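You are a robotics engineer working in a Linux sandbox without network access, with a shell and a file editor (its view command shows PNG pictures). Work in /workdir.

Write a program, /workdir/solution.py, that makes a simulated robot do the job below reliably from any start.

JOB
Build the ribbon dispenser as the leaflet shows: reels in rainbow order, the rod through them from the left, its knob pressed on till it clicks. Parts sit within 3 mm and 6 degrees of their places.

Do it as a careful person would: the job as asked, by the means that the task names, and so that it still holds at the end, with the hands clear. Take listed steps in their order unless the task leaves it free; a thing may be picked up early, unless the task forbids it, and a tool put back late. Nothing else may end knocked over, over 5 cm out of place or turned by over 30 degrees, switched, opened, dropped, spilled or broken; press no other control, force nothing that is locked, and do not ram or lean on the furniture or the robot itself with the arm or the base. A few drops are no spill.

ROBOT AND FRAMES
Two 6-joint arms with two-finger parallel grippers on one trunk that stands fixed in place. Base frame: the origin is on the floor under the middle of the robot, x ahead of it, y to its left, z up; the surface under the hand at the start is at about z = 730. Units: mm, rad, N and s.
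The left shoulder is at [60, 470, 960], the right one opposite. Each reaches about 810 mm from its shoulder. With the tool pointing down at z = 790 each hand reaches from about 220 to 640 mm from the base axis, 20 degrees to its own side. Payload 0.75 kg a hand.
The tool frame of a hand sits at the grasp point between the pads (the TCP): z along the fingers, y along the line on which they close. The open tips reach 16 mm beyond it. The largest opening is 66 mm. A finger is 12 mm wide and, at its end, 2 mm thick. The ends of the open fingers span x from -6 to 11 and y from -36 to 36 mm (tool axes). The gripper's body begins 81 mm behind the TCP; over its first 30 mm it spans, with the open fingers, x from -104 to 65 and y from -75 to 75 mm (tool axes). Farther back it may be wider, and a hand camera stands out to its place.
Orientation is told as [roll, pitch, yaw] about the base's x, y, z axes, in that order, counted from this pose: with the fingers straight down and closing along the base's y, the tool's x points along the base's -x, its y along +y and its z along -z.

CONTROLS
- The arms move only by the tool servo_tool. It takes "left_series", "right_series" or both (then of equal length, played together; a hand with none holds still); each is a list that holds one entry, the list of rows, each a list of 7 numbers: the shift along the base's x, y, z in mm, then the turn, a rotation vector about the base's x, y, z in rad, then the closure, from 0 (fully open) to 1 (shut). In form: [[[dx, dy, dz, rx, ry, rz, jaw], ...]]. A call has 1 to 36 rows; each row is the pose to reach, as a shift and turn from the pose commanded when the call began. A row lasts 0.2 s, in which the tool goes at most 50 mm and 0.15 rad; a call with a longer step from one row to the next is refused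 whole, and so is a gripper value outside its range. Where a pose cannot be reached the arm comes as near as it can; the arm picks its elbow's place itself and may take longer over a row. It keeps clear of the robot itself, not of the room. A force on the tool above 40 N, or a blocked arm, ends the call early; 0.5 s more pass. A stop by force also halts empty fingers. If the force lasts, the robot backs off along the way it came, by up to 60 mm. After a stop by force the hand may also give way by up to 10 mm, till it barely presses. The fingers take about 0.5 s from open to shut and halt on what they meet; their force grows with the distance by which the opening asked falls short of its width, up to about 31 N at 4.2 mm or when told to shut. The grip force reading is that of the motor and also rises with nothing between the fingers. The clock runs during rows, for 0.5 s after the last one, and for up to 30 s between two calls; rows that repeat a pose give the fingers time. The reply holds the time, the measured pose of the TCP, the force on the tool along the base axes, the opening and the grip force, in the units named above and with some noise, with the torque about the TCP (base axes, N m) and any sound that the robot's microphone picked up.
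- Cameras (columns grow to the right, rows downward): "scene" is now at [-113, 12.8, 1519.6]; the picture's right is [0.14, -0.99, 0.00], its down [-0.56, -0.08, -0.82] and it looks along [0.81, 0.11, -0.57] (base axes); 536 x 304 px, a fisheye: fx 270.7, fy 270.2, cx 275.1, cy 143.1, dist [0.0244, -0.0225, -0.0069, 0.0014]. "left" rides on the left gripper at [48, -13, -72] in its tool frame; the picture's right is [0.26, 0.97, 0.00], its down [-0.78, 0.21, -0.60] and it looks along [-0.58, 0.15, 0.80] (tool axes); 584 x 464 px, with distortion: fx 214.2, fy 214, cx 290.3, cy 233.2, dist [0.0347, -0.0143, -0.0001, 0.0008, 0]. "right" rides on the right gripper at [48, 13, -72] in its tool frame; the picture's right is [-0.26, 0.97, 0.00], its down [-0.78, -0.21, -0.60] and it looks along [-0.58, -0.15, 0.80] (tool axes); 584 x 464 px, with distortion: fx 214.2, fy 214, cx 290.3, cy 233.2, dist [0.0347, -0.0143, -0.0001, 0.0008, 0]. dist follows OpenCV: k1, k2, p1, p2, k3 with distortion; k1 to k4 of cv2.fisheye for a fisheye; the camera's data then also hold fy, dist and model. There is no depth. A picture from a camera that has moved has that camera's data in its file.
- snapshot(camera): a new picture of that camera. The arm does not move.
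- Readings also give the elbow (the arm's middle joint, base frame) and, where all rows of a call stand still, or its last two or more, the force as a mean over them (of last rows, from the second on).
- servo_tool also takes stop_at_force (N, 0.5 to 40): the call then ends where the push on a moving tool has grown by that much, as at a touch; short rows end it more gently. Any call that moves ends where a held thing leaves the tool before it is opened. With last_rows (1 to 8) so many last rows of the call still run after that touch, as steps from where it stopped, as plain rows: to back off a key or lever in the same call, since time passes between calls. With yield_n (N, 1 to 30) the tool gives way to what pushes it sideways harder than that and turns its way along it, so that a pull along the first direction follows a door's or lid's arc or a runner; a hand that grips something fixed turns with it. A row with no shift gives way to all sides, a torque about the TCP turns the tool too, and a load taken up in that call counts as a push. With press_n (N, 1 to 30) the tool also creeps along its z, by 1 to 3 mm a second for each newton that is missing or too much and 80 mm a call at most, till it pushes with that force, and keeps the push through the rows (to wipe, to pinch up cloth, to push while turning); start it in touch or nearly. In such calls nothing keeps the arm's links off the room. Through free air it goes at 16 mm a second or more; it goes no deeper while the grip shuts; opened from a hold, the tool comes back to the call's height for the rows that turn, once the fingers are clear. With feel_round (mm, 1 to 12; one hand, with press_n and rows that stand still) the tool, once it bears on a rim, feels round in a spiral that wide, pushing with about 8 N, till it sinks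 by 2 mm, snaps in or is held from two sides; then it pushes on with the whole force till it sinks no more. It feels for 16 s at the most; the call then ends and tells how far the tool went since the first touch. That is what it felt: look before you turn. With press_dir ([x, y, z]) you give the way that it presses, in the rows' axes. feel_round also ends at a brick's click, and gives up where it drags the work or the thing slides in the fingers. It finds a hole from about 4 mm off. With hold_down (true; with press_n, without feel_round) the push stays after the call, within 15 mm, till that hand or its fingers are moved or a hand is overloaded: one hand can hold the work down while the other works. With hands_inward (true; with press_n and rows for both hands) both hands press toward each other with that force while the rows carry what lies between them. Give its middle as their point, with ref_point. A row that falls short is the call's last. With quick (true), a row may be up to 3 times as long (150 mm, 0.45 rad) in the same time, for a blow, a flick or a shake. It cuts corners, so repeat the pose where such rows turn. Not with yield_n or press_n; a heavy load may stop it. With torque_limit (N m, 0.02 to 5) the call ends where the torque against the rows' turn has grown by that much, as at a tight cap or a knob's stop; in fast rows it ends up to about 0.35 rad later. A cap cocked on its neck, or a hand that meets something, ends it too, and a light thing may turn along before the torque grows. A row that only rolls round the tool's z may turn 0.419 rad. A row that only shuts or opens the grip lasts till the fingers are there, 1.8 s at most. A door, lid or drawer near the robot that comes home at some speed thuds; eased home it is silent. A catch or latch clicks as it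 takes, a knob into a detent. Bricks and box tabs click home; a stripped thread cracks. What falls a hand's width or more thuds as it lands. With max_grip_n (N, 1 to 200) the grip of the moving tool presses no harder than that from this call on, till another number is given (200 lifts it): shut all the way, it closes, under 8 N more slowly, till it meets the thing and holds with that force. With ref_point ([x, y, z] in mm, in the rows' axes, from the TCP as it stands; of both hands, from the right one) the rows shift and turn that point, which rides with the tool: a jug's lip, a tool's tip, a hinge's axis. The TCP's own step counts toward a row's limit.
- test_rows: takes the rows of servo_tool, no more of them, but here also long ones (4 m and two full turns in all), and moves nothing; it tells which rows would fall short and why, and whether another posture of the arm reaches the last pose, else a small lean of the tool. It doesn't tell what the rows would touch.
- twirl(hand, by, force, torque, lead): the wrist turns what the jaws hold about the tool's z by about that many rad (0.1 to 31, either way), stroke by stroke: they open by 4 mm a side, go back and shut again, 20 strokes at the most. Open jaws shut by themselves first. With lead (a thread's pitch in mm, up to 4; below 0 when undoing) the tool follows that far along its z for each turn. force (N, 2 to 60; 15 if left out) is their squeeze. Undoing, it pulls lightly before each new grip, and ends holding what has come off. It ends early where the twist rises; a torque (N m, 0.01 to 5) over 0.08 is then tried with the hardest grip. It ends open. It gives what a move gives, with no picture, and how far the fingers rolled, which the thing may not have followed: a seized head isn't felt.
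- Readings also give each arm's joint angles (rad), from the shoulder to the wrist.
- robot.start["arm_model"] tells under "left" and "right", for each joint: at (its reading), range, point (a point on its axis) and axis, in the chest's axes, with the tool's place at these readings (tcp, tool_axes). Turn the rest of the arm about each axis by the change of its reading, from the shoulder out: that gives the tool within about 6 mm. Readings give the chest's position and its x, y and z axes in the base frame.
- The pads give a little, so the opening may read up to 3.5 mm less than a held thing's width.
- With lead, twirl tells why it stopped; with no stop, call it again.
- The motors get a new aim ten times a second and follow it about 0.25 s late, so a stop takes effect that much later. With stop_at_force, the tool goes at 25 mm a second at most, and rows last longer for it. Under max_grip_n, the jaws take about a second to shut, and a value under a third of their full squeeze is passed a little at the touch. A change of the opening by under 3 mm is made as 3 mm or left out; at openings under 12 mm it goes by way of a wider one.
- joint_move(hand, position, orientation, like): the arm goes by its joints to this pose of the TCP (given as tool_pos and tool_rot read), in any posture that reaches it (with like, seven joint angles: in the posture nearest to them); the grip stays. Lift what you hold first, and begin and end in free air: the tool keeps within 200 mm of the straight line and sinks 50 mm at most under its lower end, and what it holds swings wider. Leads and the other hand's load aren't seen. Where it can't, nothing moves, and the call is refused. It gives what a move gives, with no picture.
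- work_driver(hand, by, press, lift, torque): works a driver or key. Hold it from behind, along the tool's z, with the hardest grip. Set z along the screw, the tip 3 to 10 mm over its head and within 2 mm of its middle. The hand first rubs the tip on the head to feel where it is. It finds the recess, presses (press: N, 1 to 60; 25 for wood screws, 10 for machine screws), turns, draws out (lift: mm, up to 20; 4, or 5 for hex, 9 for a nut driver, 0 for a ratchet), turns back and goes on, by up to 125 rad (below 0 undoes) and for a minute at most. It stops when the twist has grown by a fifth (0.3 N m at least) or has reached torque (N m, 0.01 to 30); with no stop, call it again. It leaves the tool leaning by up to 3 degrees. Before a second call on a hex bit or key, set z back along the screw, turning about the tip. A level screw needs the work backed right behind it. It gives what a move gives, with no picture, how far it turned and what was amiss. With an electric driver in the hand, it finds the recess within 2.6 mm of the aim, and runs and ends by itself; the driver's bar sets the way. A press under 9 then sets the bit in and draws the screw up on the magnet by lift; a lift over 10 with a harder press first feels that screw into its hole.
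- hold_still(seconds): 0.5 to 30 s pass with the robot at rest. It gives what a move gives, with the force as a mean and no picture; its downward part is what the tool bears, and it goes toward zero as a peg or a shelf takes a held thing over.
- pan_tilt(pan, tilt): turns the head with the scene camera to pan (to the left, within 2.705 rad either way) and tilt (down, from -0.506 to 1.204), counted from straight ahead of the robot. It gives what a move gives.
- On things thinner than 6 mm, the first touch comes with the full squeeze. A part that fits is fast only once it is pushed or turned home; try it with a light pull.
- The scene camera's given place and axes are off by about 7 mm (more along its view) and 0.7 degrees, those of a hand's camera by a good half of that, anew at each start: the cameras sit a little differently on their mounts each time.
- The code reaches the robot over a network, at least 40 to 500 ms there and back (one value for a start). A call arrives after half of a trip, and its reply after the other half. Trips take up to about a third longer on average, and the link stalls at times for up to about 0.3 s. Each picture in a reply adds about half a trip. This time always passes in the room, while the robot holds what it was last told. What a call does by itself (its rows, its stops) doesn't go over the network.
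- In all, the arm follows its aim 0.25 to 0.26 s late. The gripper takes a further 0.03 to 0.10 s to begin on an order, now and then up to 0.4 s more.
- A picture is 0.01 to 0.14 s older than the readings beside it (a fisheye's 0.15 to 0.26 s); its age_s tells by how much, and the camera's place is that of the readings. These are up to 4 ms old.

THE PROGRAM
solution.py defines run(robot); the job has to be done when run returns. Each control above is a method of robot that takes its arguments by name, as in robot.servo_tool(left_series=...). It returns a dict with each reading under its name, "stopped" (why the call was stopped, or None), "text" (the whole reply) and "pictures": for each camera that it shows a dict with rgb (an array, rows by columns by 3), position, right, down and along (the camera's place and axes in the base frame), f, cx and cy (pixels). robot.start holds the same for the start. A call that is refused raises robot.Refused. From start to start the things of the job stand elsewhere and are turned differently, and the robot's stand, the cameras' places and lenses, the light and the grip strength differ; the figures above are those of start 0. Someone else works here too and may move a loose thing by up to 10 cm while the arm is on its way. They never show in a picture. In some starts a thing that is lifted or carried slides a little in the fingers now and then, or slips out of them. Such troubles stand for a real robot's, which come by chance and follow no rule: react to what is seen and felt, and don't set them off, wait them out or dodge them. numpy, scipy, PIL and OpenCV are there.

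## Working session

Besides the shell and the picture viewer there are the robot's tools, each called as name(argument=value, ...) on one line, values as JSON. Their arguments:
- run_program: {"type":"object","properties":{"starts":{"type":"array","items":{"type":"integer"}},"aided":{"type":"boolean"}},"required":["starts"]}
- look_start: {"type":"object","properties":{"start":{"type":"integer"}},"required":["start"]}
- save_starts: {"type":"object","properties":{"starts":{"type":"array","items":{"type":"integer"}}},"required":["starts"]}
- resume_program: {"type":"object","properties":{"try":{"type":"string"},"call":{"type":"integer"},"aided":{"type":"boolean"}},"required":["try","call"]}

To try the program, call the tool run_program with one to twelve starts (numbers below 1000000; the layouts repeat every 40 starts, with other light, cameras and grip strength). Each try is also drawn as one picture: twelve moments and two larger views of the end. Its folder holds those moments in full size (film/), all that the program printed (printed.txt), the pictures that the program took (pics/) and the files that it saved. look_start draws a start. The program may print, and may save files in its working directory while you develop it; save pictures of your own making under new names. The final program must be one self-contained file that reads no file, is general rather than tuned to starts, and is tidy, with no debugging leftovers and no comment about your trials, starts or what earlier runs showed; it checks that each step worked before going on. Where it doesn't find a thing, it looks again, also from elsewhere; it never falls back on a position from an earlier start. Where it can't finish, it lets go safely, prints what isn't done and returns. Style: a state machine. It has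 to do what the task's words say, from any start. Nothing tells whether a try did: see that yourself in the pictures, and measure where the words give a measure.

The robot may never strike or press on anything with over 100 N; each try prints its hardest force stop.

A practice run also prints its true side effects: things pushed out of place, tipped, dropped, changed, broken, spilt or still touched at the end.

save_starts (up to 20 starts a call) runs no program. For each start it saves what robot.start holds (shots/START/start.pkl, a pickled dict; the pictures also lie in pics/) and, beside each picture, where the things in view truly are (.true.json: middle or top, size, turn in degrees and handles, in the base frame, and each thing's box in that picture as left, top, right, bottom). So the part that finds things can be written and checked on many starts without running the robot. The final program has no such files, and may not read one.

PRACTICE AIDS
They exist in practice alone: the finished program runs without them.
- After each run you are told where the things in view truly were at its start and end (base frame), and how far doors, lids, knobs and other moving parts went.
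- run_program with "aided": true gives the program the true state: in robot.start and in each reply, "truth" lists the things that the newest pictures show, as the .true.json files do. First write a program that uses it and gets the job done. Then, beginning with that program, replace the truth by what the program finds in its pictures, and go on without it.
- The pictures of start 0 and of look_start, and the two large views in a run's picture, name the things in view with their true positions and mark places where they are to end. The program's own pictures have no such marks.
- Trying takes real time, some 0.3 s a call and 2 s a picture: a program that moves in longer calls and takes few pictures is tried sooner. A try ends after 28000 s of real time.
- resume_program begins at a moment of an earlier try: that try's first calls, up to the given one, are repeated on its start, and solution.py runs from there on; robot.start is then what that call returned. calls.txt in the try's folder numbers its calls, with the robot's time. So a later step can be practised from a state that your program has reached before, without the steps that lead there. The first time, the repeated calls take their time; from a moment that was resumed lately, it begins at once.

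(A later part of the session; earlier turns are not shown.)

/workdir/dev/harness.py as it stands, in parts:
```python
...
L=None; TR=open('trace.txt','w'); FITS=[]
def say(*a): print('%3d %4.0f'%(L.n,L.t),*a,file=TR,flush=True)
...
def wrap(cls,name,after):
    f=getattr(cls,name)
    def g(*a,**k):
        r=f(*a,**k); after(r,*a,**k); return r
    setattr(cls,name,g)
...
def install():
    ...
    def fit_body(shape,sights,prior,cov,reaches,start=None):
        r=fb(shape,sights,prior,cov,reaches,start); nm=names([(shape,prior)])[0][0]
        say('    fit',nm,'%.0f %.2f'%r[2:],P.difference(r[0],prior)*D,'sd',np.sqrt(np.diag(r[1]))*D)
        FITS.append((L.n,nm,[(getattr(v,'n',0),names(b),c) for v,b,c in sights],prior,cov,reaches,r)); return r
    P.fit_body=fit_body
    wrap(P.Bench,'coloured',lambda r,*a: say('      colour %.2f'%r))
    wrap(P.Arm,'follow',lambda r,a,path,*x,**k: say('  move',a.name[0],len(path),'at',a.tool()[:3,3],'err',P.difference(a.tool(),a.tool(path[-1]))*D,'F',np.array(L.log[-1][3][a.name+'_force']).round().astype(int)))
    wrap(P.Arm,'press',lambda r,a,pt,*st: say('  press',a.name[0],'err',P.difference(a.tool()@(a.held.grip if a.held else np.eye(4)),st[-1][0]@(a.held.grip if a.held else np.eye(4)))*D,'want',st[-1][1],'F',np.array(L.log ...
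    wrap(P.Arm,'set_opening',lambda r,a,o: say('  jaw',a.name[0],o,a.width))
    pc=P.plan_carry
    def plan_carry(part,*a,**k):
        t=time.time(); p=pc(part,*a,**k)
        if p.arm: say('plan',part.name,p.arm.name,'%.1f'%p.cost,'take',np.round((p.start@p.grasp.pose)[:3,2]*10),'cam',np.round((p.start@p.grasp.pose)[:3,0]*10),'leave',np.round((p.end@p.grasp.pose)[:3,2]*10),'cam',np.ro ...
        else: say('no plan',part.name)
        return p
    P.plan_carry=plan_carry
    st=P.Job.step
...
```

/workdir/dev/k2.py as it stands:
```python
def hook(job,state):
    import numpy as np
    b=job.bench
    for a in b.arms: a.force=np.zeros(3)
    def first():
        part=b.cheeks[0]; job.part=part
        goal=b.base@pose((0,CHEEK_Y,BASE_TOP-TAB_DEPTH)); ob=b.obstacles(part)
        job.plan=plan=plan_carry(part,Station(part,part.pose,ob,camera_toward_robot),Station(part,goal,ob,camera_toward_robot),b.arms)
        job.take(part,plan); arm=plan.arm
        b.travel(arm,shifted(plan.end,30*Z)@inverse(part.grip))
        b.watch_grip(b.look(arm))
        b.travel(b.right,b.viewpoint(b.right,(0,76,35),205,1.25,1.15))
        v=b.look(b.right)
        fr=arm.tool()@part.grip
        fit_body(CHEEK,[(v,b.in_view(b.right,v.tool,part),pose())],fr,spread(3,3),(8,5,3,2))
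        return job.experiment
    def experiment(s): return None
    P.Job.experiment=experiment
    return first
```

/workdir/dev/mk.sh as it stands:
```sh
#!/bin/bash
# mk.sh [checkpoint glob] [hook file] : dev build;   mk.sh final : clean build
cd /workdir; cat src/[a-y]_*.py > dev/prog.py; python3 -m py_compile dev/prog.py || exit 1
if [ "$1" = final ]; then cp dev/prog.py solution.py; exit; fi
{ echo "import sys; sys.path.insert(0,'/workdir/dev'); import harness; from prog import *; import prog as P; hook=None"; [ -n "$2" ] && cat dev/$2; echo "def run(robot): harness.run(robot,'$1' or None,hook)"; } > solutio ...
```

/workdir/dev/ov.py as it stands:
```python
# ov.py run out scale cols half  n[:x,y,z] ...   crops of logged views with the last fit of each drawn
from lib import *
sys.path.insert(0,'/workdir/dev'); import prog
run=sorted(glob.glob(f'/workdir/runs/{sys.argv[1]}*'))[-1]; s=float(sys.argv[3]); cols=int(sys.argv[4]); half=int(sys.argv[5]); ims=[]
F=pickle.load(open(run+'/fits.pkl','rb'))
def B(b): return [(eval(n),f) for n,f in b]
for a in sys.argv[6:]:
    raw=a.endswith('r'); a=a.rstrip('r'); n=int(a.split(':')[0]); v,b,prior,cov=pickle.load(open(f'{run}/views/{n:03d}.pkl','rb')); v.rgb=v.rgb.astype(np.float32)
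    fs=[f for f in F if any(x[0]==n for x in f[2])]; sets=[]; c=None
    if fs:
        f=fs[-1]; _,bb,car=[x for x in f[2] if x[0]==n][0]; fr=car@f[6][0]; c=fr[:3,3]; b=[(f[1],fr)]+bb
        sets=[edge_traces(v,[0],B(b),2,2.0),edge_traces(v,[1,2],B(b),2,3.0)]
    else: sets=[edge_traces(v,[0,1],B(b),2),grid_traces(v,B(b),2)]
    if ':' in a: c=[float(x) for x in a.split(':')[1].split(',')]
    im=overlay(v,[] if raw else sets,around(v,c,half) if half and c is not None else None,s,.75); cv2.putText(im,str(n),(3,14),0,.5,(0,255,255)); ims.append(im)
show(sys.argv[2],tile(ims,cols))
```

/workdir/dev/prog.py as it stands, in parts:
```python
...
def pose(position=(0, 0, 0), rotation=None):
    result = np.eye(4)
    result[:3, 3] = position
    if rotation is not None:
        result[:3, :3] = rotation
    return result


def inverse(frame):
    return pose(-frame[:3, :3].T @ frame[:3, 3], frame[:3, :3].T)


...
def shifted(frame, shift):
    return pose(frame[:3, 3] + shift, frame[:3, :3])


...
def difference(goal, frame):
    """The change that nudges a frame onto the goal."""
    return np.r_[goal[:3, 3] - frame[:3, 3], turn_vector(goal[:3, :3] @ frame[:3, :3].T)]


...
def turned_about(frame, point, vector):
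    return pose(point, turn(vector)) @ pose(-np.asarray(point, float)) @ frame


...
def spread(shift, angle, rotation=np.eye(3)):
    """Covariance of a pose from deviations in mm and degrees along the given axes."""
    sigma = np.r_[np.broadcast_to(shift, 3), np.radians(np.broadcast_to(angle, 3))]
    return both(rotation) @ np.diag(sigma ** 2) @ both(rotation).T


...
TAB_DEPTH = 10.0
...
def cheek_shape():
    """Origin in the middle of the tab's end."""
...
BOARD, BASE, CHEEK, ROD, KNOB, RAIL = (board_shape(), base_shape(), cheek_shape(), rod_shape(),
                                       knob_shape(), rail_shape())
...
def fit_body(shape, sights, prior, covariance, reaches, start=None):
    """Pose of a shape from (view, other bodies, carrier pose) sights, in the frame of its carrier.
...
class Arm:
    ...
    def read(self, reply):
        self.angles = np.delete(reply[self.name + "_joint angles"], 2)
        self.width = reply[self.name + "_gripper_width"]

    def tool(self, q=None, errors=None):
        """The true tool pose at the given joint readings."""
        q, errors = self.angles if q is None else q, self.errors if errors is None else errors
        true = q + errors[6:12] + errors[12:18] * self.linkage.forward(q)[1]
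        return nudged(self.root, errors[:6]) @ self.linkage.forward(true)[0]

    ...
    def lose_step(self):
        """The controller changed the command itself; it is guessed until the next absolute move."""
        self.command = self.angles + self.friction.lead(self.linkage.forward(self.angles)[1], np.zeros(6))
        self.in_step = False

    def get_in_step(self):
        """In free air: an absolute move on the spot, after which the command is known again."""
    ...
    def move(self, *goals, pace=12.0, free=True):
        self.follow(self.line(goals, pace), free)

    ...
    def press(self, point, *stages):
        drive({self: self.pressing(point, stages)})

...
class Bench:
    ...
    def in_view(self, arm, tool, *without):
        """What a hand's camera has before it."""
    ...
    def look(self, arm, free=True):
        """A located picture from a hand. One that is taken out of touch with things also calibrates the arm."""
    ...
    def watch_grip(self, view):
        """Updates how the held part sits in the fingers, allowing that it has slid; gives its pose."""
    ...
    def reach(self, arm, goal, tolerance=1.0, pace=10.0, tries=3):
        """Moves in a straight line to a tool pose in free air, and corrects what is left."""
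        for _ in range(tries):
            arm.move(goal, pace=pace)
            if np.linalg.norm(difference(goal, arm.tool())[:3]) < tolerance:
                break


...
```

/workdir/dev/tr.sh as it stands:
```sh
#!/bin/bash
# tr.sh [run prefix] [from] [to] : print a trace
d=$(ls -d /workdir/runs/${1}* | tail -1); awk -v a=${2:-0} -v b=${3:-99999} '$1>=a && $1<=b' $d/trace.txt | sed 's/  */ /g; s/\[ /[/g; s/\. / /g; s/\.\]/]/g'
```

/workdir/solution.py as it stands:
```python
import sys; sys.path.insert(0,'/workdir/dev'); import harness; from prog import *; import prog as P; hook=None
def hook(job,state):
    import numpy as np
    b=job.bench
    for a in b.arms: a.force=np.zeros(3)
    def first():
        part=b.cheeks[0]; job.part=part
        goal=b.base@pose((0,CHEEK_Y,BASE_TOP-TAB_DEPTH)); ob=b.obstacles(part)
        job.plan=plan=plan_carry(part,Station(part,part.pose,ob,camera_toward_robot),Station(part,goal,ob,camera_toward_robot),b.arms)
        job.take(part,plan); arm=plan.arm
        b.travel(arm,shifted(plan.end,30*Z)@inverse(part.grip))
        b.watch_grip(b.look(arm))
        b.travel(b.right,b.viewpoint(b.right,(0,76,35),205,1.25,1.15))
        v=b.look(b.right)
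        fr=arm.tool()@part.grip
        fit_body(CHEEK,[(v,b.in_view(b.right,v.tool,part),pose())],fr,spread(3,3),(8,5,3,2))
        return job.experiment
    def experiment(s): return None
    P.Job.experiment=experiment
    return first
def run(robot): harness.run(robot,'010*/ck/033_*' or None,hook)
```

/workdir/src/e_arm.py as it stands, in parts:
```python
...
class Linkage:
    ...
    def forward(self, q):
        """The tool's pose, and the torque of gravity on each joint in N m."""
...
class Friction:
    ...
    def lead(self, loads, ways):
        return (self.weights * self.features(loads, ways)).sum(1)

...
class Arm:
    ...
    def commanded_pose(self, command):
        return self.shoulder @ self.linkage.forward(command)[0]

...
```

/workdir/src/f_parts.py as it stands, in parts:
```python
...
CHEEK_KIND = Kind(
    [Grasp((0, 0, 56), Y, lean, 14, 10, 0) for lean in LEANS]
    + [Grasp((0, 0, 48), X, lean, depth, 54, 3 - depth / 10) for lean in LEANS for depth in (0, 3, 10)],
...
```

```bash
cd /workdir; dev/tr.sh 013 44; ls runs/013*/ck; cd dev; n=$(ls ../runs/013*/views | tail -1 | cut -c1-3); python3 ov.py 013 a 5 2 60 $n:0,76,55r $n:0,76,55
```

```text
 45 137 move r 42 at [-52 -19.6 79.8] err [-0.6 -0.6 -0.6 -0.2 0.1 0 ] F [-2 -2 2]
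 46 137 cam 0.67 [0.4 -0.4 -0.2 0 -0 0 ] 0.2s
 46 137 STATE experiment cheek
 46 137 END real 30 s
033_first.pkl
046_experiment.pkl
```

View /workdir/v/a.png

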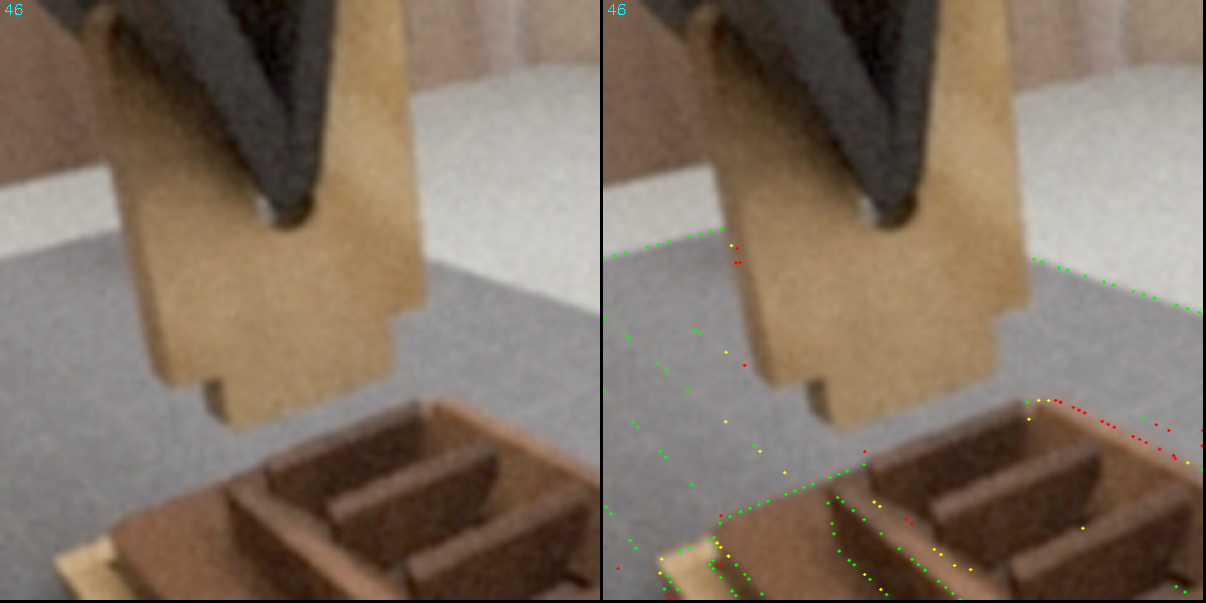

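```bash
cd /workdir; cat > dev/k3.py <<'E'
def hook(job,state):
    import numpy as np
    b=job.bench; say=harness.say; D=harness.D
    def ex():
        part,plan=job.part,job.plan; arm=plan.arm; side=1
        def obs():
            v=b.look(b.right); fr=arm.tool()@part.grip
            f=P.fit_body(CHEEK,[(v,b.in_view(b.right,v.tool,part),pose())],fr,spread(3,3),(8,5,3,2))[0]
            say('OBS',difference(f,plan.end)*D)
        obs()
        for mode,off in [('B',(0,0)),('B',(2,-1.5)),('B',(-2,1.5)),('S',(1.5,1.5)),('S',(-1.5,1)),('F',(1.5,1.5)),('F',(-1.5,1))]:
            say('TRIAL',mode,off)
            goal=shifted(plan.end,np.r_[off,0]); top=shifted(goal,TAB_DEPTH*Z); corner=top[:3,3]+(-18,-5*side,0)
            def at(d,tilt=0.): return shifted(turned_about(top,corner,tilt*np.radians([6*side,-3,0])),np.array(d)*[1,side,1])@inverse(part.grip)
            try:
                if mode=='B':
                    arm.move(at((3,2.5,3),1),pace=5)
                    arm.press(corner,(at((3,2.5,-.5),1),-5*Z,3),(at((-1.5,-1.5,-1.5),1),np.array([-2,-2*side,-5]),6))
                    obs()
                    arm.press(corner,(at((-1,-1,-4),0),np.array([-1.5,-1.5*side,-5]),5),(at((0,0,-10)),-6*Z,4))
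                elif mode=='S':
                    arm.move(at((0,0,3)),pace=5)
                    st=[(at((0,0,0)),-5*Z,2)]+[(at((r*np.cos(t),r*np.sin(t),0)),-5*Z,1) for r,t in zip(np.linspace(.5,3.5,31),np.arange(31)*np.pi/4)]
                    arm.press(top[:3,3],*st)
                    arm.press(top[:3,3],(at((0,0,-10)),-6*Z,4))
                else:
                    arm.move(at((0,0,2)),pace=5)
                    r=job.robot.servo_tool(left_series=[[[0,0,0,0,0,0,1.]]*4],press_n=10,press_dir=[0,0,-1],feel_round=5)
                    arm.read(r); arm.lose_step(); say([l for l in r['text'].split('\n') if not l.startswith(('left_','right_','chest','head'))])
            except Interrupted as e: say('INT',e)
            obs()
            say('own',difference(b.watch_grip(b.look(arm,False)),plan.end)*D)
            arm.move(shifted(arm.tool(),20*Z),pace=4,free=False); arm.get_in_step()
            b.watch_grip(b.look(arm))
    return ex
E
dev/mk.sh '013*/ck/046_*' k3.py
```

```text
(no output)
```

resume_program(try="013_start0", call=46)

```text
start 0: the program crashed; ended at 155 s after 18 calls; force stops 0; side effects: rd cheek1 is still touched; picture: runs/014_start0/film.png
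truly, at the start (base frame, mm): end cheek middle [575.0, 260.0, 777.0], turned -90.0 degrees; end cheek middle [575.0, 180.0, 777.0], turned -90.0 degrees; red satin reel middle [575.0, -290.0, 763.0], turned 9.0 degrees; orange satin reel middle [475.0, -350.0, 763.0], turned 10.0 degrees; yellow satin reel middle [475.0, -230.0, 763.0], turned 15.0 degrees; green satin reel middle [575.0, -230.0, 763.0], turned 11.0 degrees; blue satin reel middle [475.0, -290.0, 763.0], turned 12.0 degrees; purple satin reel middle [575.0, -350.0, 763.0], turned 7.0 degrees; reel rod middle [404.0, 217.0, 753.0], turned 0.0 degrees; tie rail middle [396.0, -19.0, 741.0], turned 73.0 degrees; rod knob middle [371.0, -290.0, 747.0], turned 180.0 degrees; ribbon project board middle [470.0, -30.0, 741.0], turned -90.0 degrees; dispenser base middle [500.0, -50.0, 752.0], turned -90.0 degrees; folded yellow t-shirt middle [505.0, -554.0, 761.0], turned -89.0 degrees; folded yellow t-shirt middle [515.0, -550.0, 740.0], turned -91.0 degrees
truly, at the end (base frame, mm): end cheek middle [575.0, 260.0, 777.0], turned -90.0 degrees; end cheek middle [495.0, 30.0, 829.0], turned -89.0 degrees; red satin reel middle [575.0, -290.0, 763.0], turned 4.0 degrees; orange satin reel middle [475.0, -350.0, 763.0], turned 3.0 degrees; yellow satin reel middle [475.0, -230.0, 763.0], turned 5.0 degrees; green satin reel middle [575.0, -230.0, 763.0], turned 5.0 degrees; blue satin reel middle [475.0, -290.0, 763.0], turned 4.0 degrees; purple satin reel middle [575.0, -350.0, 763.0], turned 3.0 degrees; reel rod middle [404.0, 217.0, 753.0], turned 0.0 degrees; tie rail middle [396.0, -19.0, 741.0], turned 73.0 degrees; rod knob middle [371.0, -290.0, 747.0], turned 180.0 degrees; dispenser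 base middle [500.0, -50.0, 752.0], turned -90.0 degrees; ribbon project board middle [470.0, -30.0, 741.0], turned -90.0 degrees; dispenser leaflet middle [857.0, -41.0, 863.0], turned -88.0 degrees
Traceback (most recent call last):
  File "solution.py", line 37, in run
    def run(robot): harness.run(robot,'013*/ck/046_*' or None,hook)
                    ~~~~~~~~~~~^^^^^^^^^^^^^^^^^^^^^^^^^^^^^^^^^^^^
  File "/workdir/dev/harness.py", line 79, in run
    job.run(state)
    ~~~~~~~^^^^^^^
  File "/workdir/dev/prog.py", line 1442, in run
    state = self.step(state)
  File "/workdir/dev/harness.py", line 61, in step
    return st(job,state)
  File "/workdir/dev/prog.py", line 1437, in step
    return state()
  File "solution.py", line 34, in ex
    arm.move(shifted(arm.tool(),20*Z),pace=4,free=False); arm.get_in_step()
                                                          ~~~~~~~~~~~~~~~^^
  File "/workdir/dev/prog.py", line 936, in get_in_step
    self.read(self.robot.joint_move(hand=self.name, position=goal[:3, 3].tolist(), orientation=angles.tolist(),
              ~~~~~~~~~~~~~~~~~~~~~^^^^^^^^^^^^^^^^^^^^^^^^^^^^^^^^^^^^^^^^^^^^^^^^^^^^^^^^^^^^^^^^^^^^^^^^^^^^
  File "/workdir/dev/harness.py", line 12, in f
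    r=getattr(s.r,name)(**k); s.n+=1; s.t=r.get('t',s.t)
Refused: it found no way there; nothing moved
```

```bash
cd /workdir; dev/tr.sh 014 | grep -v -e ' cam ' -e 'fit CHEEK'
```

```text
 46 0 STATE ex cheek
 47 0 OBS [-2.4 0.7 30.8 -0 -0.1 0.3]
 47 0 TRIAL B (0, 0)
 48 140 INT a pose was out of reach
 49 140 OBS [0.5 2.9 21 5.1 -2.3 -0.1]
 50 140 own [0.5 1 19.9 3.5 -1.9 0.1]
 51 143 move l 8 at [-2.2 76 97.4] err [0.6 1.7 -5.7 0.5 0 0.2] F [5 -6 -2]
 53 144 TRIAL B (2, -1.5)
 54 146 INT a pose was out of reach
 55 146 OBS [0.2 2.8 33.2 4 -1.3 0.3]
 56 146 own [0.7 1.8 32.8 3.8 -1.7 0.4]
 57 149 move l 8 at [-2 77 107.7] err [0.8 1.6 -7.4 0.6 0.1 0.3] F [0 -1 -3]
 59 150 TRIAL B (-2, 1.5)
 60 152 INT a pose was out of reach
 61 152 OBS [-1.1 4.8 39.6 4.4 -1.2 1 ]
 62 152 own [-0.5 4.2 39.3 4.5 -1.4 0.9]
 63 155 move l 8 at [-5.7 78.9 108.4] err [-2.1 2.5 -13.2 1.1 0.4 -0.2] F [1 0 -3]
 63 155 END real 24 s
```

```bash
cd /workdir; python3 - <<'E'
p='dev/k3.py'; s=open(p).read()
s=s.replace("        obs()\n        for mode","        b.right.move(shifted(b.right.tool(),(-15,-50,0)))\n        obs()\n        for mode")
open(p,'w').write(s)
E
dev/mk.sh '013*/ck/046_*' k3.py
```

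```text
(no output)
```

resume_program(try="013_start0", call=46)

```text
start 0: the program ran to its end; ended at 244 s after 54 calls; force stops 0; side effects: rd cheek1 is still touched; picture: runs/015_start0/film.png
truly, at the start (base frame, mm): end cheek middle [575.0, 260.0, 777.0], turned -90.0 degrees; end cheek middle [575.0, 180.0, 777.0], turned -90.0 degrees; red satin reel middle [575.0, -290.0, 763.0], turned 9.0 degrees; orange satin reel middle [475.0, -350.0, 763.0], turned 10.0 degrees; yellow satin reel middle [475.0, -230.0, 763.0], turned 15.0 degrees; green satin reel middle [575.0, -230.0, 763.0], turned 11.0 degrees; blue satin reel middle [475.0, -290.0, 763.0], turned 12.0 degrees; purple satin reel middle [575.0, -350.0, 763.0], turned 7.0 degrees; reel rod middle [404.0, 217.0, 753.0], turned 0.0 degrees; tie rail middle [396.0, -19.0, 741.0], turned 73.0 degrees; rod knob middle [371.0, -290.0, 747.0], turned 180.0 degrees; ribbon project board middle [470.0, -30.0, 741.0], turned -90.0 degrees; dispenser base middle [500.0, -50.0, 752.0], turned -90.0 degrees; folded yellow t-shirt middle [505.0, -554.0, 761.0], turned -89.0 degrees; folded yellow t-shirt middle [515.0, -550.0, 740.0], turned -91.0 degrees
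truly, at the end (base frame, mm): end cheek middle [575.0, 260.0, 777.0], turned -90.0 degrees; end cheek middle [505.0, 28.0, 804.0], turned -90.0 degrees; orange satin reel middle [475.0, -350.0, 763.0], turned 3.0 degrees; yellow satin reel middle [475.0, -230.0, 763.0], turned 4.0 degrees; blue satin reel middle [475.0, -290.0, 763.0], turned 4.0 degrees; purple satin reel middle [575.0, -350.0, 763.0], turned 3.0 degrees; reel rod middle [404.0, 217.0, 753.0], turned 0.0 degrees; tie rail middle [396.0, -19.0, 741.0], turned 73.0 degrees; rod knob middle [372.0, -291.0, 747.0], turned 180.0 degrees; dispenser base middle [500.0, -50.0, 752.0], turned -90.0 degrees; ribbon project board middle [470.0, -30.0, 741.0], turned -90.0 degrees; dispenser leaflet middle [857.0, -41.0, 863.0], turned -88.0 degrees; folded yellow t-shirt middle [515.0, -550.0, 740.0], turned -91.0 degrees; folded yellow t-shirt middle [505.0, -554.0, 761.0], turned -89.0 degrees
```

```bash
cd /workdir; dev/tr.sh 015 | grep -v -e ' cam ' -e 'fit CHEEK'
```

```text
 46 0 STATE ex cheek
 47 140 move r 7 at [-66.5 -69.6 79 ] err [0.2 0.1 -0.6 0.1 -0.2 0.4] F [4 3 -2]
 48 140 OBS [-2.3 1.2 30.8 0.3 0 0.2]
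 48 140 TRIAL B (0, 0)
 49 143 move l 10 at [-3.2 72.9 77.3] err [-1 -0.3 0.5 -0.3 0.2 0.3] F [-4 6 0]
 50 146 press l err [4.4 4.8 -0.6 0.2 -0 0.3] want [-2 -2 -5] F [0 4 6]
 51 146 OBS [0.7 3.4 10.6 7.3 -2.5 0.8]
 52 149 press l err [0.4 1.4 -3 0.2 -0.1 -0 ] want [-0 -0 -6] F [0 0 10]
 53 149 OBS [0.2 2.4 -2.6 -1.3 -0.1 -0.5]
 54 149 own [1.4 1.2 -2.7 -0.8 -0.4 0.8]
 55 152 move l 8 at [-1.2 78.8 79.2] err [0.6 0.8 -0.7 0.2 0.3 0.4] F [1 -1 -4]
 56 152 TRIAL B (2, -1.5)
 57 156 move l 12 at [-0.1 72 76.1] err [0.2 0.7 -0.2 -0.2 0.3 0.3] F [-6 8 0]
 58 158 press l err [1.5 3.1 -1.1 0.4 0.2 0.4] want [-2 -2 -5] F [-1 4 6]
 59 158 OBS [1.8 0.8 9.6 6.7 -3.7 1.2]
 60 162 press l err [-0.9 -2 6 0.2 -0.4 -0.5] want [-0 -0 -6] F [-7 6 19]
 61 162 OBS [0.9 -2.6 8.2 -0.4 -1.4 -0.1]
 62 162 own [-1.9 -3.1 5.5 0.5 2.6 -0.8]
 63 166 move l 8 at [-2.3 71.9 88.6] err [-0.6 -0.7 0.2 -0 0.3 -0.1] F [1 -1 -3]
 64 166 TRIAL B (-2, 1.5)
 65 169 move l 8 at [-2 74.7 73.9] err [-0.6 -0.4 0.1 -0.2 -0 -0.1] F [-4 5 0]
 66 172 press l err [5.6 4.9 0.5 0.3 -0.2 0.4] want [-2 -2 -5] F [-1 5 8]
 67 172 OBS [0.1 4.7 11.4 7.7 -2.2 1.5]
 68 174 press l err [2.6 -0.1 8.4 0 -0.8 -0 ] want [-0 -0 -6] F [-6 8 18]
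 69 174 OBS [-0.7 1.6 9.8 1 -0.2 1.3]
 70 174 own [0.5 2.8 9.3 1.3 -0.3 -0.6]
 71 178 move l 8 at [0.3 78.7 87.2] err [-0 0.4 -0.9 0.3 0.1 0.2] F [2 0 -2]
 72 178 TRIAL S (1.5, 1.5)
 73 180 move l 5 at [-0.6 78.8 68.5] err [-1.8 0.6 -3 0.4 0.3 -0.1] F [-2 2 1]
 74 188 press l err [0.4 3.2 -0.6 0.4 0.1 0.1] want [-0 -0 -5] F [-7 8 8]
 75 189 press l err [1.3 -2 8.7 -0.6 -0.7 -0 ] want [-0 -0 -6] F [-6 4 18]
 76 189 OBS [1.3 0.9 9.2 -0.2 0.3 0.8]
 77 189 own [2.5 0.3 9.2 -0.1 -0.9 -0 ]
 78 193 move l 8 at [2 76.6 87.8] err [0.2 -0.2 0.6 0.1 0.1 0.3] F [0 0 -4]
 79 193 TRIAL S (-1.5, 1)
 80 195 move l 5 at [-1.1 77.2 71.1] err [0.2 -0.2 0.3 -0.1 -0.2 0.2] F [-6 6 0]
 81 203 press l err [-1 2.4 -1.1 0.3 0.2 -0.1] want [-0 -0 -5] F [-7 8 8]
 82 204 press l err [7.1 0.6 3.9 -0.7 -0.7 0.6] want [-0 -0 -6] F [4 -3 10]
 83 204 OBS [6.1 0.7 2.2 -0.1 -1 -0 ]
 84 204 own [0.5 1.2 5.7 0.4 4 -0.2]
 85 208 move l 8 at [6.7 76.9 87.1] err [1.6 -1.7 5.5 -0.5 -0.5 0.1] F [8 -8 -2]
 86 208 TRIAL F (1.5, 1.5)
 87 214 move l 23 at [-2.9 77 68.1] err [-0.4 -0.8 -0.3 -0.3 0.1 -0.2] F [5 -7 -2]
 88 224 STOPPED stopped in row 4 (left hand): it sank and bears again, or is held from two sides; the commanded pose is now the measured one
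 88 224 ['t: 223.8', "left joints allow a turn about the tool's z of: [4.189, -1.745]", 'the left tool went since the first touch: [-8.1, 2.0, -7.7]', 'stopped in row 4 (left hand): it sank and bears again, or is held from two sides; the commanded pose is now the measured one']
 89 224 OBS [0.3 -1.5 1.3 -3.5 -6.5 -0.5]
 90 224 own [1.5 -1.1 2 -1 -5 -2.2]
 91 227 move l 8 at [-7.8 76.9 74.2] err [-1.5 0 -3.7 0.1 0.5 -0 ] F [0 -1 -3]
 93 228 TRIAL F (-1.5, 1)
 94 232 move l 14 at [-4.1 77 67.6] err [-0.5 -0.2 -0.3 0.1 0.1 -0 ] F [-5 6 1]
 95 240 STOPPED stopped in row 4 (left hand): it sank and bears again, or is held from two sides; the commanded pose is now the measured one
 95 240 ['t: 239.8', "left joints allow a turn about the tool's z of: [4.014, -1.92]", 'the left tool went since the first touch: [7.6, 1.1, -6.2]', 'stopped in row 4 (left hand): it sank and bears again, or is held from two sides; the commanded pose is now the measured one']
 96 240 OBS [7 0.3 2.1 -0.7 -1.1 -0.6]
 97 240 own [5.9 -0.5 4.2 -0 2.8 0.3]
 98 243 move l 8 at [3.7 78.5 74.7] err [-1.3 1.2 -3.3 0.4 0.3 -0.1] F [1 -1 -2]
100 244 END real 195 s
```

```bash
cd /workdir/dev; python3 ov.py 015 a 4 4 40 51:0,76,35 53:0,76,35 61:0,76,35 69:0,76,35 76:0,76,35 83:0,76,35 89:0,76,35 96:0,76,35
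```

```text
(no output)
```

View /workdir/v/a.png

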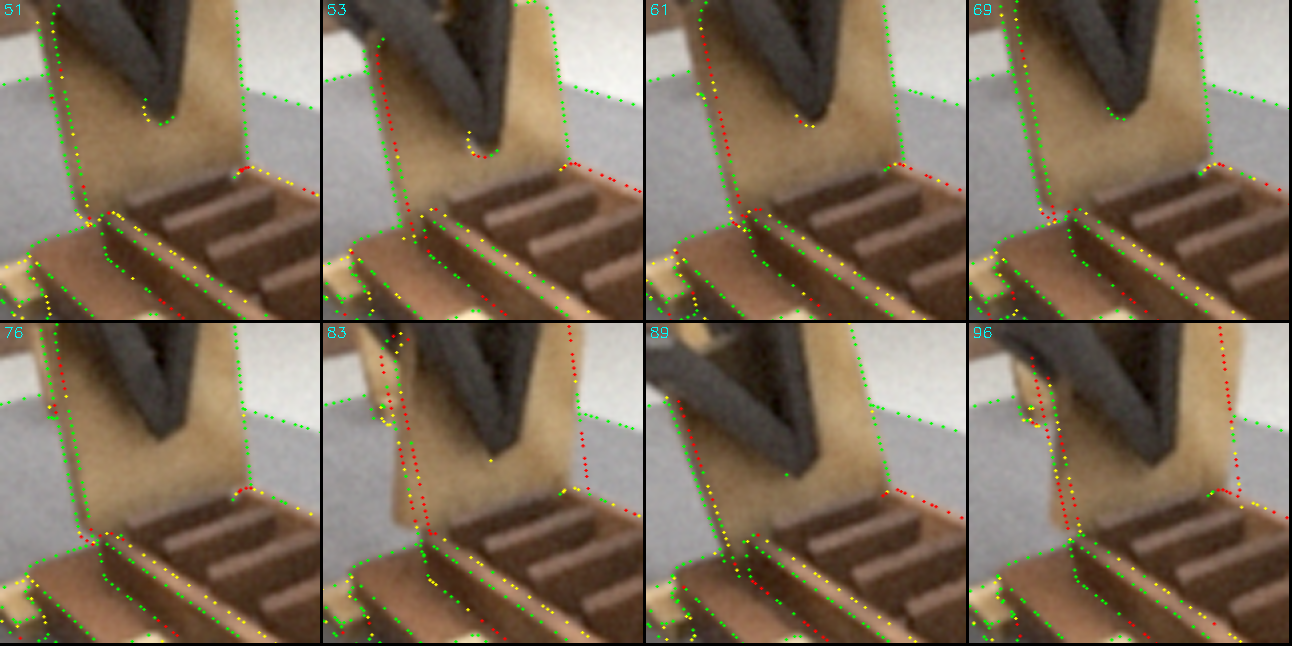

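```bash
cd /workdir; sed -i 's/JOINT_STIFFNESS = .*/JOINT_STIFFNESS = np.array([80.0, 220, 220, 120, 150, 100])/' src/e_arm.py
sed -i 's/\[Grasp((0, 0, 56), Y, lean, 14, 10, 0) for lean in LEANS\]/[Grasp((0, 0, 44), Y, lean, 14, 10, 0) for lean in LEANS]/' src/f_parts.py
python3 - <<'E'
p='/workdir/dev/harness.py'; s=open(p).read()
s=s.replace("    wrap(P.Arm,'set_opening'","""    def stiff(r,a,*x,**k):
        r=L.log[-1][3]; T=a.commanded_pose(a.angles); J=np.array([P.difference(a.commanded_pose(a.angles+1e-5*e),T)/1e-5 for e in np.eye(6)]).T; J[:3]/=1000
        open('stiff.txt','a').write(' '.join(map(str,np.r_[(a.command-a.angles-a.friction.lead(a.linkage.forward(a.angles)[1],np.zeros(6)))*1000,J.T@np.r_[r[a.name+'_force'],r[a.name+'_ft_torque']]]))+'\\n')
    wrap(P.Arm,'press',stiff)
    wrap(P.Arm,'set_opening'""")
open(p,'w').write(s)
E
sed -i 's/(0,76,35),205,1.25,1.15/(0,60,35),235,1.3,1.2/' dev/k2.py; dev/mk.sh '010*/ck/033_*' k2.py
cat > dev/k3.py <<'E'
def hook(job,state):
    import numpy as np
    b=job.bench; say=harness.say; D=harness.D
    def ex():
        part,plan=job.part,job.plan; arm=plan.arm; side=1
        def obs():
            v=b.look(b.right); fr=arm.tool()@part.grip
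            f=P.fit_body(CHEEK,[(v,b.in_view(b.right,v.tool,part),pose())],fr,spread((3,.5,3),(.5,6,1)),(12,8,5,3,2))[0]
            say('OBS',difference(f,plan.end)*D)
        obs()
        for off in [(0,0),(1.5,-1),(-1.5,1),(1.5,1),(-1.5,-1),(0,0)]:
            say('TRIAL',off)
            goal=shifted(plan.end,np.r_[off,0]); top=shifted(goal,TAB_DEPTH*Z); corner=top[:3,3]+(-18,-5*side,0)
            def at(d,tx=0.,ty=0.): return shifted(turned_about(top,corner,np.radians([tx*side,-ty,0])),np.array(d)*[1,side,1])@inverse(part.grip)
            F=lambda x,y,z: np.array([x,y*side,z],float)
            try:
                b.reach(arm,at((3,2,2.5),6,6),1.0,4)
                arm.press(corner,(at((3,2,-1),6,6),F(0,0,-1.5),3),(at((3,-1,-1.5),6,6),F(0,-3,-1.5),5),(at((3,0,-3),4,6),F(0,-1,-1),3))
                arm.press(corner,(at((-1,0,-3),1,6),F(-1.5,0,-1),5))
                obs()
                arm.press(corner,(at((-1,0,-6),0,3),F(-1.5,0,-2),3),(at((0,0,-10)),-3*Z,4))
            except Interrupted as e: say('INT',e)
            obs()
            say('own',difference(b.watch_grip(b.look(arm,False)),plan.end)*D)
            arm.move(shifted(arm.tool(),20*Z),pace=4,free=False); arm.get_in_step()
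            b.watch_grip(b.look(arm))
    return ex
E
```

```text
(no output)
```

resume_program(try="010_start0", call=33)

```text
start 0: the program ran to its end; ended at 140 s after 15 calls; force stops 0; side effects: rd cheek1 is still touched; picture: runs/016_start0/film.png
truly, at the start (base frame, mm): end cheek middle [575.0, 260.0, 777.0], turned -90.0 degrees; end cheek middle [575.0, 180.0, 777.0], turned -90.0 degrees; red satin reel middle [575.0, -290.0, 763.0], turned 9.0 degrees; orange satin reel middle [475.0, -350.0, 763.0], turned 10.0 degrees; yellow satin reel middle [475.0, -230.0, 763.0], turned 15.0 degrees; green satin reel middle [575.0, -230.0, 763.0], turned 11.0 degrees; blue satin reel middle [475.0, -290.0, 763.0], turned 12.0 degrees; purple satin reel middle [575.0, -350.0, 763.0], turned 7.0 degrees; reel rod middle [404.0, 217.0, 753.0], turned 0.0 degrees; tie rail middle [396.0, -19.0, 741.0], turned 73.0 degrees; rod knob middle [371.0, -290.0, 747.0], turned 180.0 degrees; ribbon project board middle [470.0, -30.0, 741.0], turned -90.0 degrees; dispenser base middle [500.0, -50.0, 752.0], turned -90.0 degrees; folded yellow t-shirt middle [505.0, -554.0, 761.0], turned -89.0 degrees; folded yellow t-shirt middle [515.0, -550.0, 740.0], turned -91.0 degrees
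truly, at the end (base frame, mm): end cheek middle [575.0, 260.0, 777.0], turned -90.0 degrees; end cheek middle [498.0, 26.0, 813.0], turned -90.0 degrees; red satin reel middle [575.0, -290.0, 763.0], turned 4.0 degrees; orange satin reel middle [475.0, -350.0, 763.0], turned 3.0 degrees; yellow satin reel middle [475.0, -230.0, 763.0], turned 5.0 degrees; blue satin reel middle [475.0, -290.0, 763.0], turned 4.0 degrees; purple satin reel middle [575.0, -350.0, 763.0], turned 3.0 degrees; reel rod middle [404.0, 217.0, 753.0], turned 0.0 degrees; tie rail middle [396.0, -19.0, 741.0], turned 73.0 degrees; rod knob middle [371.0, -290.0, 747.0], turned 180.0 degrees; dispenser base middle [500.0, -50.0, 752.0], turned -90.0 degrees; ribbon project board middle [470.0, -30.0, 741.0], turned -90.0 degrees; dispenser leaflet middle [857.0, -41.0, 863.0], turned -88.0 degrees; folded yellow t-shirt middle [515.0, -550.0, 740.0], turned -91.0 degrees; folded yellow t-shirt middle [505.0, -554.0, 761.0], turned -89.0 degrees
```

```bash
cd /workdir; dev/tr.sh 016 | grep -v -e ' cam ' | cut -c1-200; ls runs/016*/ck; dev/mk.sh '016*/ck/*experiment*' k3.py
```

```text
 33 0 STATE first 
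 34 116 move l 16 at [57 230.1 91.9] err [-0.2 0.1 -1 -0 0.2 0.1] F [6 -4 -2]
 35 116 fit CHEEK 96 0.64 [0.9 0.1 -0.1 0 -0.4 -0.2] sd [0.6 0.2 0.4 0.2 0.5 0.2]
 35 116 colour 0.98
 36 118 move l 7 at [74.6 229.6 47.1] err [-0.3 -0.4 1.3 -0 0.2 0.3] F [-4 3 1]
 37 119 move l 1 at [74.7 229.1 45.2] err [-0.1 -1 -0.5 -0.2 0 0 ] F [4 -3 -1]
 38 120 move l 1 at [74.2 230.6 46.1] err [-0.7 0.5 0.3 0.3 0.2 0.1] F [2 -2 -3]
 39 120 fit CHEEK 80 0.55 [-0.5 -0 0.2 -0.1 0.1 0.1] sd [0.5 0.1 0.1 0.1 0.4 0.2]
 39 120 colour 0.98
 40 122 jaw l 0 9.2
 41 122 fit CHEEK 59 0.52 [0 -0.5 0 -0.3 1.4 -0.2] sd [0.6 0.1 0.1 0.1 0.6 0.3]
 42 124 move l 7 at [74.6 229.7 80.8] err [0.1 -0.2 -0.8 -0.1 -0 0.2] F [0 0 -4]
 43 124 fit CHEEK 67 0.53 [0 -0.1 -0.1 0 0.1 -0.1] sd [0.5 0.1 0.3 0.2 0.6 0.2]
 43 124 fit CHEEK 70 0.55 [-1.2 0 0.4 0.2 -0.6 0.4] sd [0.3 0.1 0.2 0.2 0.7 0.2]
 44 129 move l 16 at [-2.8 76.2 80.7] err [-0.1 0 -0.8 -0.2 0.4 -0.1] F [-5 7 0]
 45 129 fit CHEEK 57 0.47 [-0 -0.1 -0.4 -0 -0.1 -0 ] sd [0.5 0.1 0.3 0.2 0.6 0.2]
 45 129 fit CHEEK 60 0.49 [-1.5 -0.1 -0.1 -0 -1.7 0.3] sd [0.3 0.2 0.2 0.2 0.5 0.2]
 47 139 move r 42 at [-58.3 -65.9 86 ] err [0.6 -1.1 0.1 -0.2 0.1 0.1] F [-2 -2 2]
 48 139 STATE experiment cheek
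 48 139 END real 26 s
033_first.pkl
048_experiment.pkl
```

resume_program(try="016_start0", call=48)

```text
start 0: the program ran to its end; ended at 239 s after 61 calls; force stops 0; side effects: rd cheek1 is still touched; picture: runs/017_start0/film.png
truly, at the start (base frame, mm): end cheek middle [575.0, 260.0, 777.0], turned -90.0 degrees; end cheek middle [575.0, 180.0, 777.0], turned -90.0 degrees; red satin reel middle [575.0, -290.0, 763.0], turned 9.0 degrees; orange satin reel middle [475.0, -350.0, 763.0], turned 10.0 degrees; yellow satin reel middle [475.0, -230.0, 763.0], turned 15.0 degrees; green satin reel middle [575.0, -230.0, 763.0], turned 11.0 degrees; blue satin reel middle [475.0, -290.0, 763.0], turned 12.0 degrees; purple satin reel middle [575.0, -350.0, 763.0], turned 7.0 degrees; reel rod middle [404.0, 217.0, 753.0], turned 0.0 degrees; tie rail middle [396.0, -19.0, 741.0], turned 73.0 degrees; rod knob middle [371.0, -290.0, 747.0], turned 180.0 degrees; ribbon project board middle [470.0, -30.0, 741.0], turned -90.0 degrees; dispenser base middle [500.0, -50.0, 752.0], turned -90.0 degrees; folded yellow t-shirt middle [505.0, -554.0, 761.0], turned -89.0 degrees; folded yellow t-shirt middle [515.0, -550.0, 740.0], turned -91.0 degrees
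truly, at the end (base frame, mm): end cheek middle [575.0, 260.0, 777.0], turned -90.0 degrees; end cheek middle [498.0, 27.0, 800.0], turned -90.0 degrees; red satin reel middle [575.0, -290.0, 763.0], turned 5.0 degrees; orange satin reel middle [475.0, -350.0, 763.0], turned 4.0 degrees; yellow satin reel middle [475.0, -230.0, 763.0], turned 6.0 degrees; blue satin reel middle [475.0, -290.0, 763.0], turned 5.0 degrees; purple satin reel middle [575.0, -350.0, 763.0], turned 4.0 degrees; reel rod middle [404.0, 217.0, 753.0], turned 0.0 degrees; tie rail middle [396.0, -19.0, 741.0], turned 73.0 degrees; rod knob middle [371.0, -290.0, 747.0], turned 180.0 degrees; dispenser base middle [499.0, -49.0, 752.0], turned -90.0 degrees; ribbon project board middle [470.0, -30.0, 741.0], turned -90.0 degrees; dispenser leaflet middle [857.0, -41.0, 863.0], turned -88.0 degrees; folded yellow t-shirt middle [515.0, -550.0, 740.0], turned -91.0 degrees; folded yellow t-shirt middle [505.0, -554.0, 761.0], turned -89.0 degrees
```

```bash
cd /workdir; dev/tr.sh 017 | grep -v -e ' cam ' -e 'fit CHEEK' | cut -c1-200; python3 -c "
import numpy as np
d=np.loadtxt('runs/017_start0/stiff.txt')
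for j in range(6): print(j, np.polyfit(d[:,j],d[:,6+j],1).round(3), np.corrcoef(d[:,j],d[:,6+j])[0,1].round(2), d[:,j].min().round(), d[:,j].max().round())"
```

```text
 48 0 STATE ex cheek
 49 0 OBS [-1.1 -0.1 30.1 -0.2 -1.5 0.1]
 49 0 TRIAL (0, 0)
 50 144 move l 17 at [-2.7 73.4 66.7] err [1.6 -0.1 1.4 -0.3 -0.1 0.2] F [-2 4 1]
 51 145 move l 1 at [-4.8 74.4 64.4] err [-0.5 0.9 -0.9 0.2 0.2 0 ] F [4 -3 -1]
 52 146 move l 1 at [-4 74 64.5] err [0.3 0.5 -0.8 0 -0.1 0 ] F [0 -1 -1]
 53 149 press l err [-3 -0.3 -4.2 0.2 0.5 -0.1] want [0 -1 -1] F [6 -8 -4]
 54 151 press l err [0.8 0.8 -2 -0.1 -0 0.2] want [-1.5 0 -1 ] F [10 -9 -3]
 55 151 OBS [-0 0.9 7.8 0.8 -8.6 0.3]
 56 154 press l err [-0.7 0.8 -2 0.1 0 0 ] want [-0 -0 -3] F [-5 5 5]
 57 154 OBS [0 0.8 -1.6 0 -2.2 0.2]
 58 154 own [-0.6 0.4 -1.8 -0.2 -0.7 0.1]
 59 157 move l 8 at [-2.1 75.1 72.6] err [1.1 -2 3.4 -0.5 -0.3 0.1] F [6 -8 -2]
 60 157 TRIAL (1.5, -1)
 61 162 move l 15 at [-3.1 72.2 64.6] err [-0.2 -0.2 -0.5 -0.1 0.1 0.1] F [-2 3 1]
 62 165 press l err [-0.9 0.3 -1.3 -0.1 0.2 -0.3] want [0 -1 -1] F [6 -8 -3]
 63 167 press l err [0.7 1.7 -2.6 -0.1 0 0.1] want [-1.5 0 -1 ] F [8 -8 -3]
 64 167 OBS [0.1 0.7 6.2 0.9 -7 0.2]
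 65 169 press l err [-1.9 1.2 -2.2 0.6 0.2 -0.2] want [-0 -0 -3] F [-4 7 4]
 66 169 OBS [0.2 0.3 -2.2 0.5 -1.6 0.1]
 67 169 own [-0.9 -0.2 -1.6 0.9 -1.2 0.1]
 68 173 move l 8 at [-1.6 75.6 70.1] err [1.3 -0.3 1.2 -0.4 -0.2 0.1] F [4 -5 -3]
 69 173 TRIAL (-1.5, 1)
 70 177 move l 14 at [-4.4 76.3 63.3] err [0 1.4 -1.5 0.1 0.3 0.3] F [-5 6 2]
 71 178 move l 1 at [-5 73.6 66 ] err [-0.6 -1.3 1.2 -0.2 -0.1 -0 ] F [7 -8 -3]
 72 179 move l 1 at [-4.3 74.6 64.2] err [0.1 -0.3 -0.6 -0 -0 -0.2] F [-2 3 0]
 73 182 press l err [-1 -1.5 -0.4 -0.3 -0.1 -0.2] want [0 -1 -1] F [7 -8 -1]
 74 184 press l err [2 -0.9 0.4 -0.5 -0.2 0 ] want [-1.5 0 -1 ] F [9 -9 -2]
 75 184 OBS [-0.4 0.2 8.9 0.4 -6.7 0.3]
 76 186 press l err [0.4 0.5 -1.8 -0.1 0 0 ] want [-0 -0 -3] F [-3 4 3]
 77 186 OBS [0.1 1.6 -2.2 -0.2 -0.9 0.2]
 78 186 own [-0.3 0.7 -2 -1 -0.6 0.2]
 79 190 move l 8 at [-2.6 78.5 67.4] err [-0.4 0.3 -1.3 0.1 0.2 0.4] F [0 0 -3]
 80 190 TRIAL (1.5, 1)
 81 195 move l 17 at [-1.5 75.3 64.3] err [-0.2 0.7 -0.4 -0.3 0.2 0.2] F [-3 6 1]
 82 198 press l err [-2.7 -1.8 -1 -0 0.2 -0.5] want [0 -1 -1] F [6 -7 -1]
 83 200 press l err [-1.3 -1 -2.3 0.1 -0.1 -0.2] want [-1.5 0 -1 ] F [8 -9 -3]
 84 200 OBS [-0.1 0.2 6.6 0.9 -6.4 0.1]
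 85 202 press l err [-2 0.1 -1.9 0.2 0.1 -0.3] want [-0 -0 -3] F [-6 6 4]
 86 202 OBS [0.1 1.2 -2.3 0.2 -0.6 -0.1]
 87 202 own [-1 0.3 -2 0.4 0 -0.1]
 88 206 move l 8 at [-1.3 76.2 69.1] err [0.2 -1.1 0.6 -0.3 -0.1 -0 ] F [3 -3 -3]
 89 206 TRIAL (-1.5, -1)
 90 210 move l 16 at [-4.7 72.1 65.6] err [-0.5 -0.6 0.8 -0.1 0.1 0.1] F [-1 1 1]
 91 211 move l 1 at [-4.4 73 62.7] err [-0.2 0.3 -2.1 0.2 -0.1 -0.3] F [4 -4 -2]
 92 212 move l 1 at [-4.9 73.1 63.4] err [-0.6 0.4 -1.3 0.1 0 0 ] F [-2 4 -1]
 93 215 press l err [-1.5 0.9 -3.3 0.1 0.4 0 ] want [0 -1 -1] F [5 -6 -2]
 94 217 press l err [1.6 1.3 -2.8 0.3 -0.2 0.1] want [-1.5 0 -1 ] F [9 -8 -3]
 95 217 OBS [0.2 0.3 5.8 1.2 -7 0.3]
 96 220 press l err [0.2 0.9 -1.2 -0.1 -0 0 ] want [-0 -0 -3] F [-4 6 4]
 97 220 OBS [-0.3 0 -1.9 -0.2 -1 0.4]
 98 220 own [-1.3 0.1 -1.9 -0 -0.1 0.2]
 99 223 move l 8 at [-2.6 76.3 68.8] err [-0.3 -0.2 -0.5 0.1 0.1 -0.1] F [0 1 -2]
100 223 TRIAL (0, 0)
101 227 move l 15 at [-2.7 73.3 65.1] err [-0.1 -0.4 0.2 0 -0.1 -0 ] F [-4 6 1]
102 230 press l err [-2.8 -1 -3 0.1 0.1 -0.3] want [0 -1 -1] F [7 -9 -2]
103 232 press l err [1 -0.1 -1.6 -0.2 -0.1 -0 ] want [-1.5 0 -1 ] F [10 -10 -4]
104 232 OBS [-0.3 -0 7.4 0.7 -5.5 0.2]
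105 235 press l err [-1.3 0.5 -2.6 0.1 0 -0.1] want [-0 -0 -3] F [-5 5 3]
106 235 OBS [-0 0.6 -2.6 0 -0.4 0.2]
107 235 own [-0.9 0.4 -2.2 0.1 0.1 0.1]
108 238 move l 8 at [-3.2 77 66.6] err [-1 0.1 -1.3 0.1 0.1 0.1] F [0 -1 -3]
109 238 END real 152 s
0 [-0.008  0.016] -0.07 -5.0 10.0
1 [-0.025 -0.628] -0.8 -21.0 27.0
2 [-0.139 -1.304] -0.86 -15.0 16.0
3 [-0.029 -0.052] -0.5 -1.0 13.0
4 [ 0.134 -1.523] 0.45 -7.0 12.0
5 [-0.001 -0.016] -0.15 -5.0 7.0
```

```bash
cd /workdir/dev; export OMP_NUM_THREADS=1 OPENBLAS_NUM_THREADS=1; cat > t13.py <<'E'
from lib import *
import lib,prog
def load(run,n):
    r=sorted(glob.glob(f'/workdir/runs/{run}*'))[-1]; v,b,prior,cov=pickle.load(open(f'{r}/views/{n:03d}.pkl','rb')); v.rgb=v.rgb.astype(np.float32)
    return v,[(eval(k),f) for k,f in b]
for run,n in (('013',46),('016',48),('017',49),('015',48)):
    v,b=load(run,n); fr=b[-1][1]; out=[]
    for td in (9,10,11,12,13):
        lib.TAB_DEPTH=td; S=lib.cheek_shape()
        r=fit_body(S,[(v,b[:-1],pose())],fr,spread((3,.3,3),(.5,4,1)),(6,3,2,2)); out.append((td,round(r[2],1),round(r[0][2,3]-fr[2,3],2)))
    print(out)
E
python3 t13.py; python3 ov.py 017 a 6 3 35 49:0,76,45 106:0,76,25 106:0,76,25r
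```

```text
[(9, np.float64(89.4), np.float64(0.53)), (10, np.float64(90.6), np.float64(0.56)), (11, np.float64(94.2), np.float64(0.67)), (12, np.float64(99.0), np.float64(0.48)), (13, np.float64(93.6), np.float64(0.46))]
[(9, np.float64(60.0), np.float64(0.92)), (10, np.float64(61.1), np.float64(1.1)), (11, np.float64(64.9), np.float64(1.16)), (12, np.float64(69.9), np.float64(0.75)), (13, np.float64(66.0), np.float64(0.8))]
[(9, np.float64(59.5), np.float64(0.89)), (10, np.float64(59.5), np.float64(1.03)), (11, np.float64(64.1), np.float64(1.19)), (12, np.float64(68.3), np.float64(0.75)), (13, np.float64(64.4), np.float64(0.72))]
[(9, np.float64(67.5), np.float64(0.72)), (10, np.float64(68.4), np.float64(0.77)), (11, np.float64(74.8), np.float64(0.93)), (12, np.float64(75.7), np.float64(0.63)), (13, np.float64(71.6), np.float64(0.55))]
```

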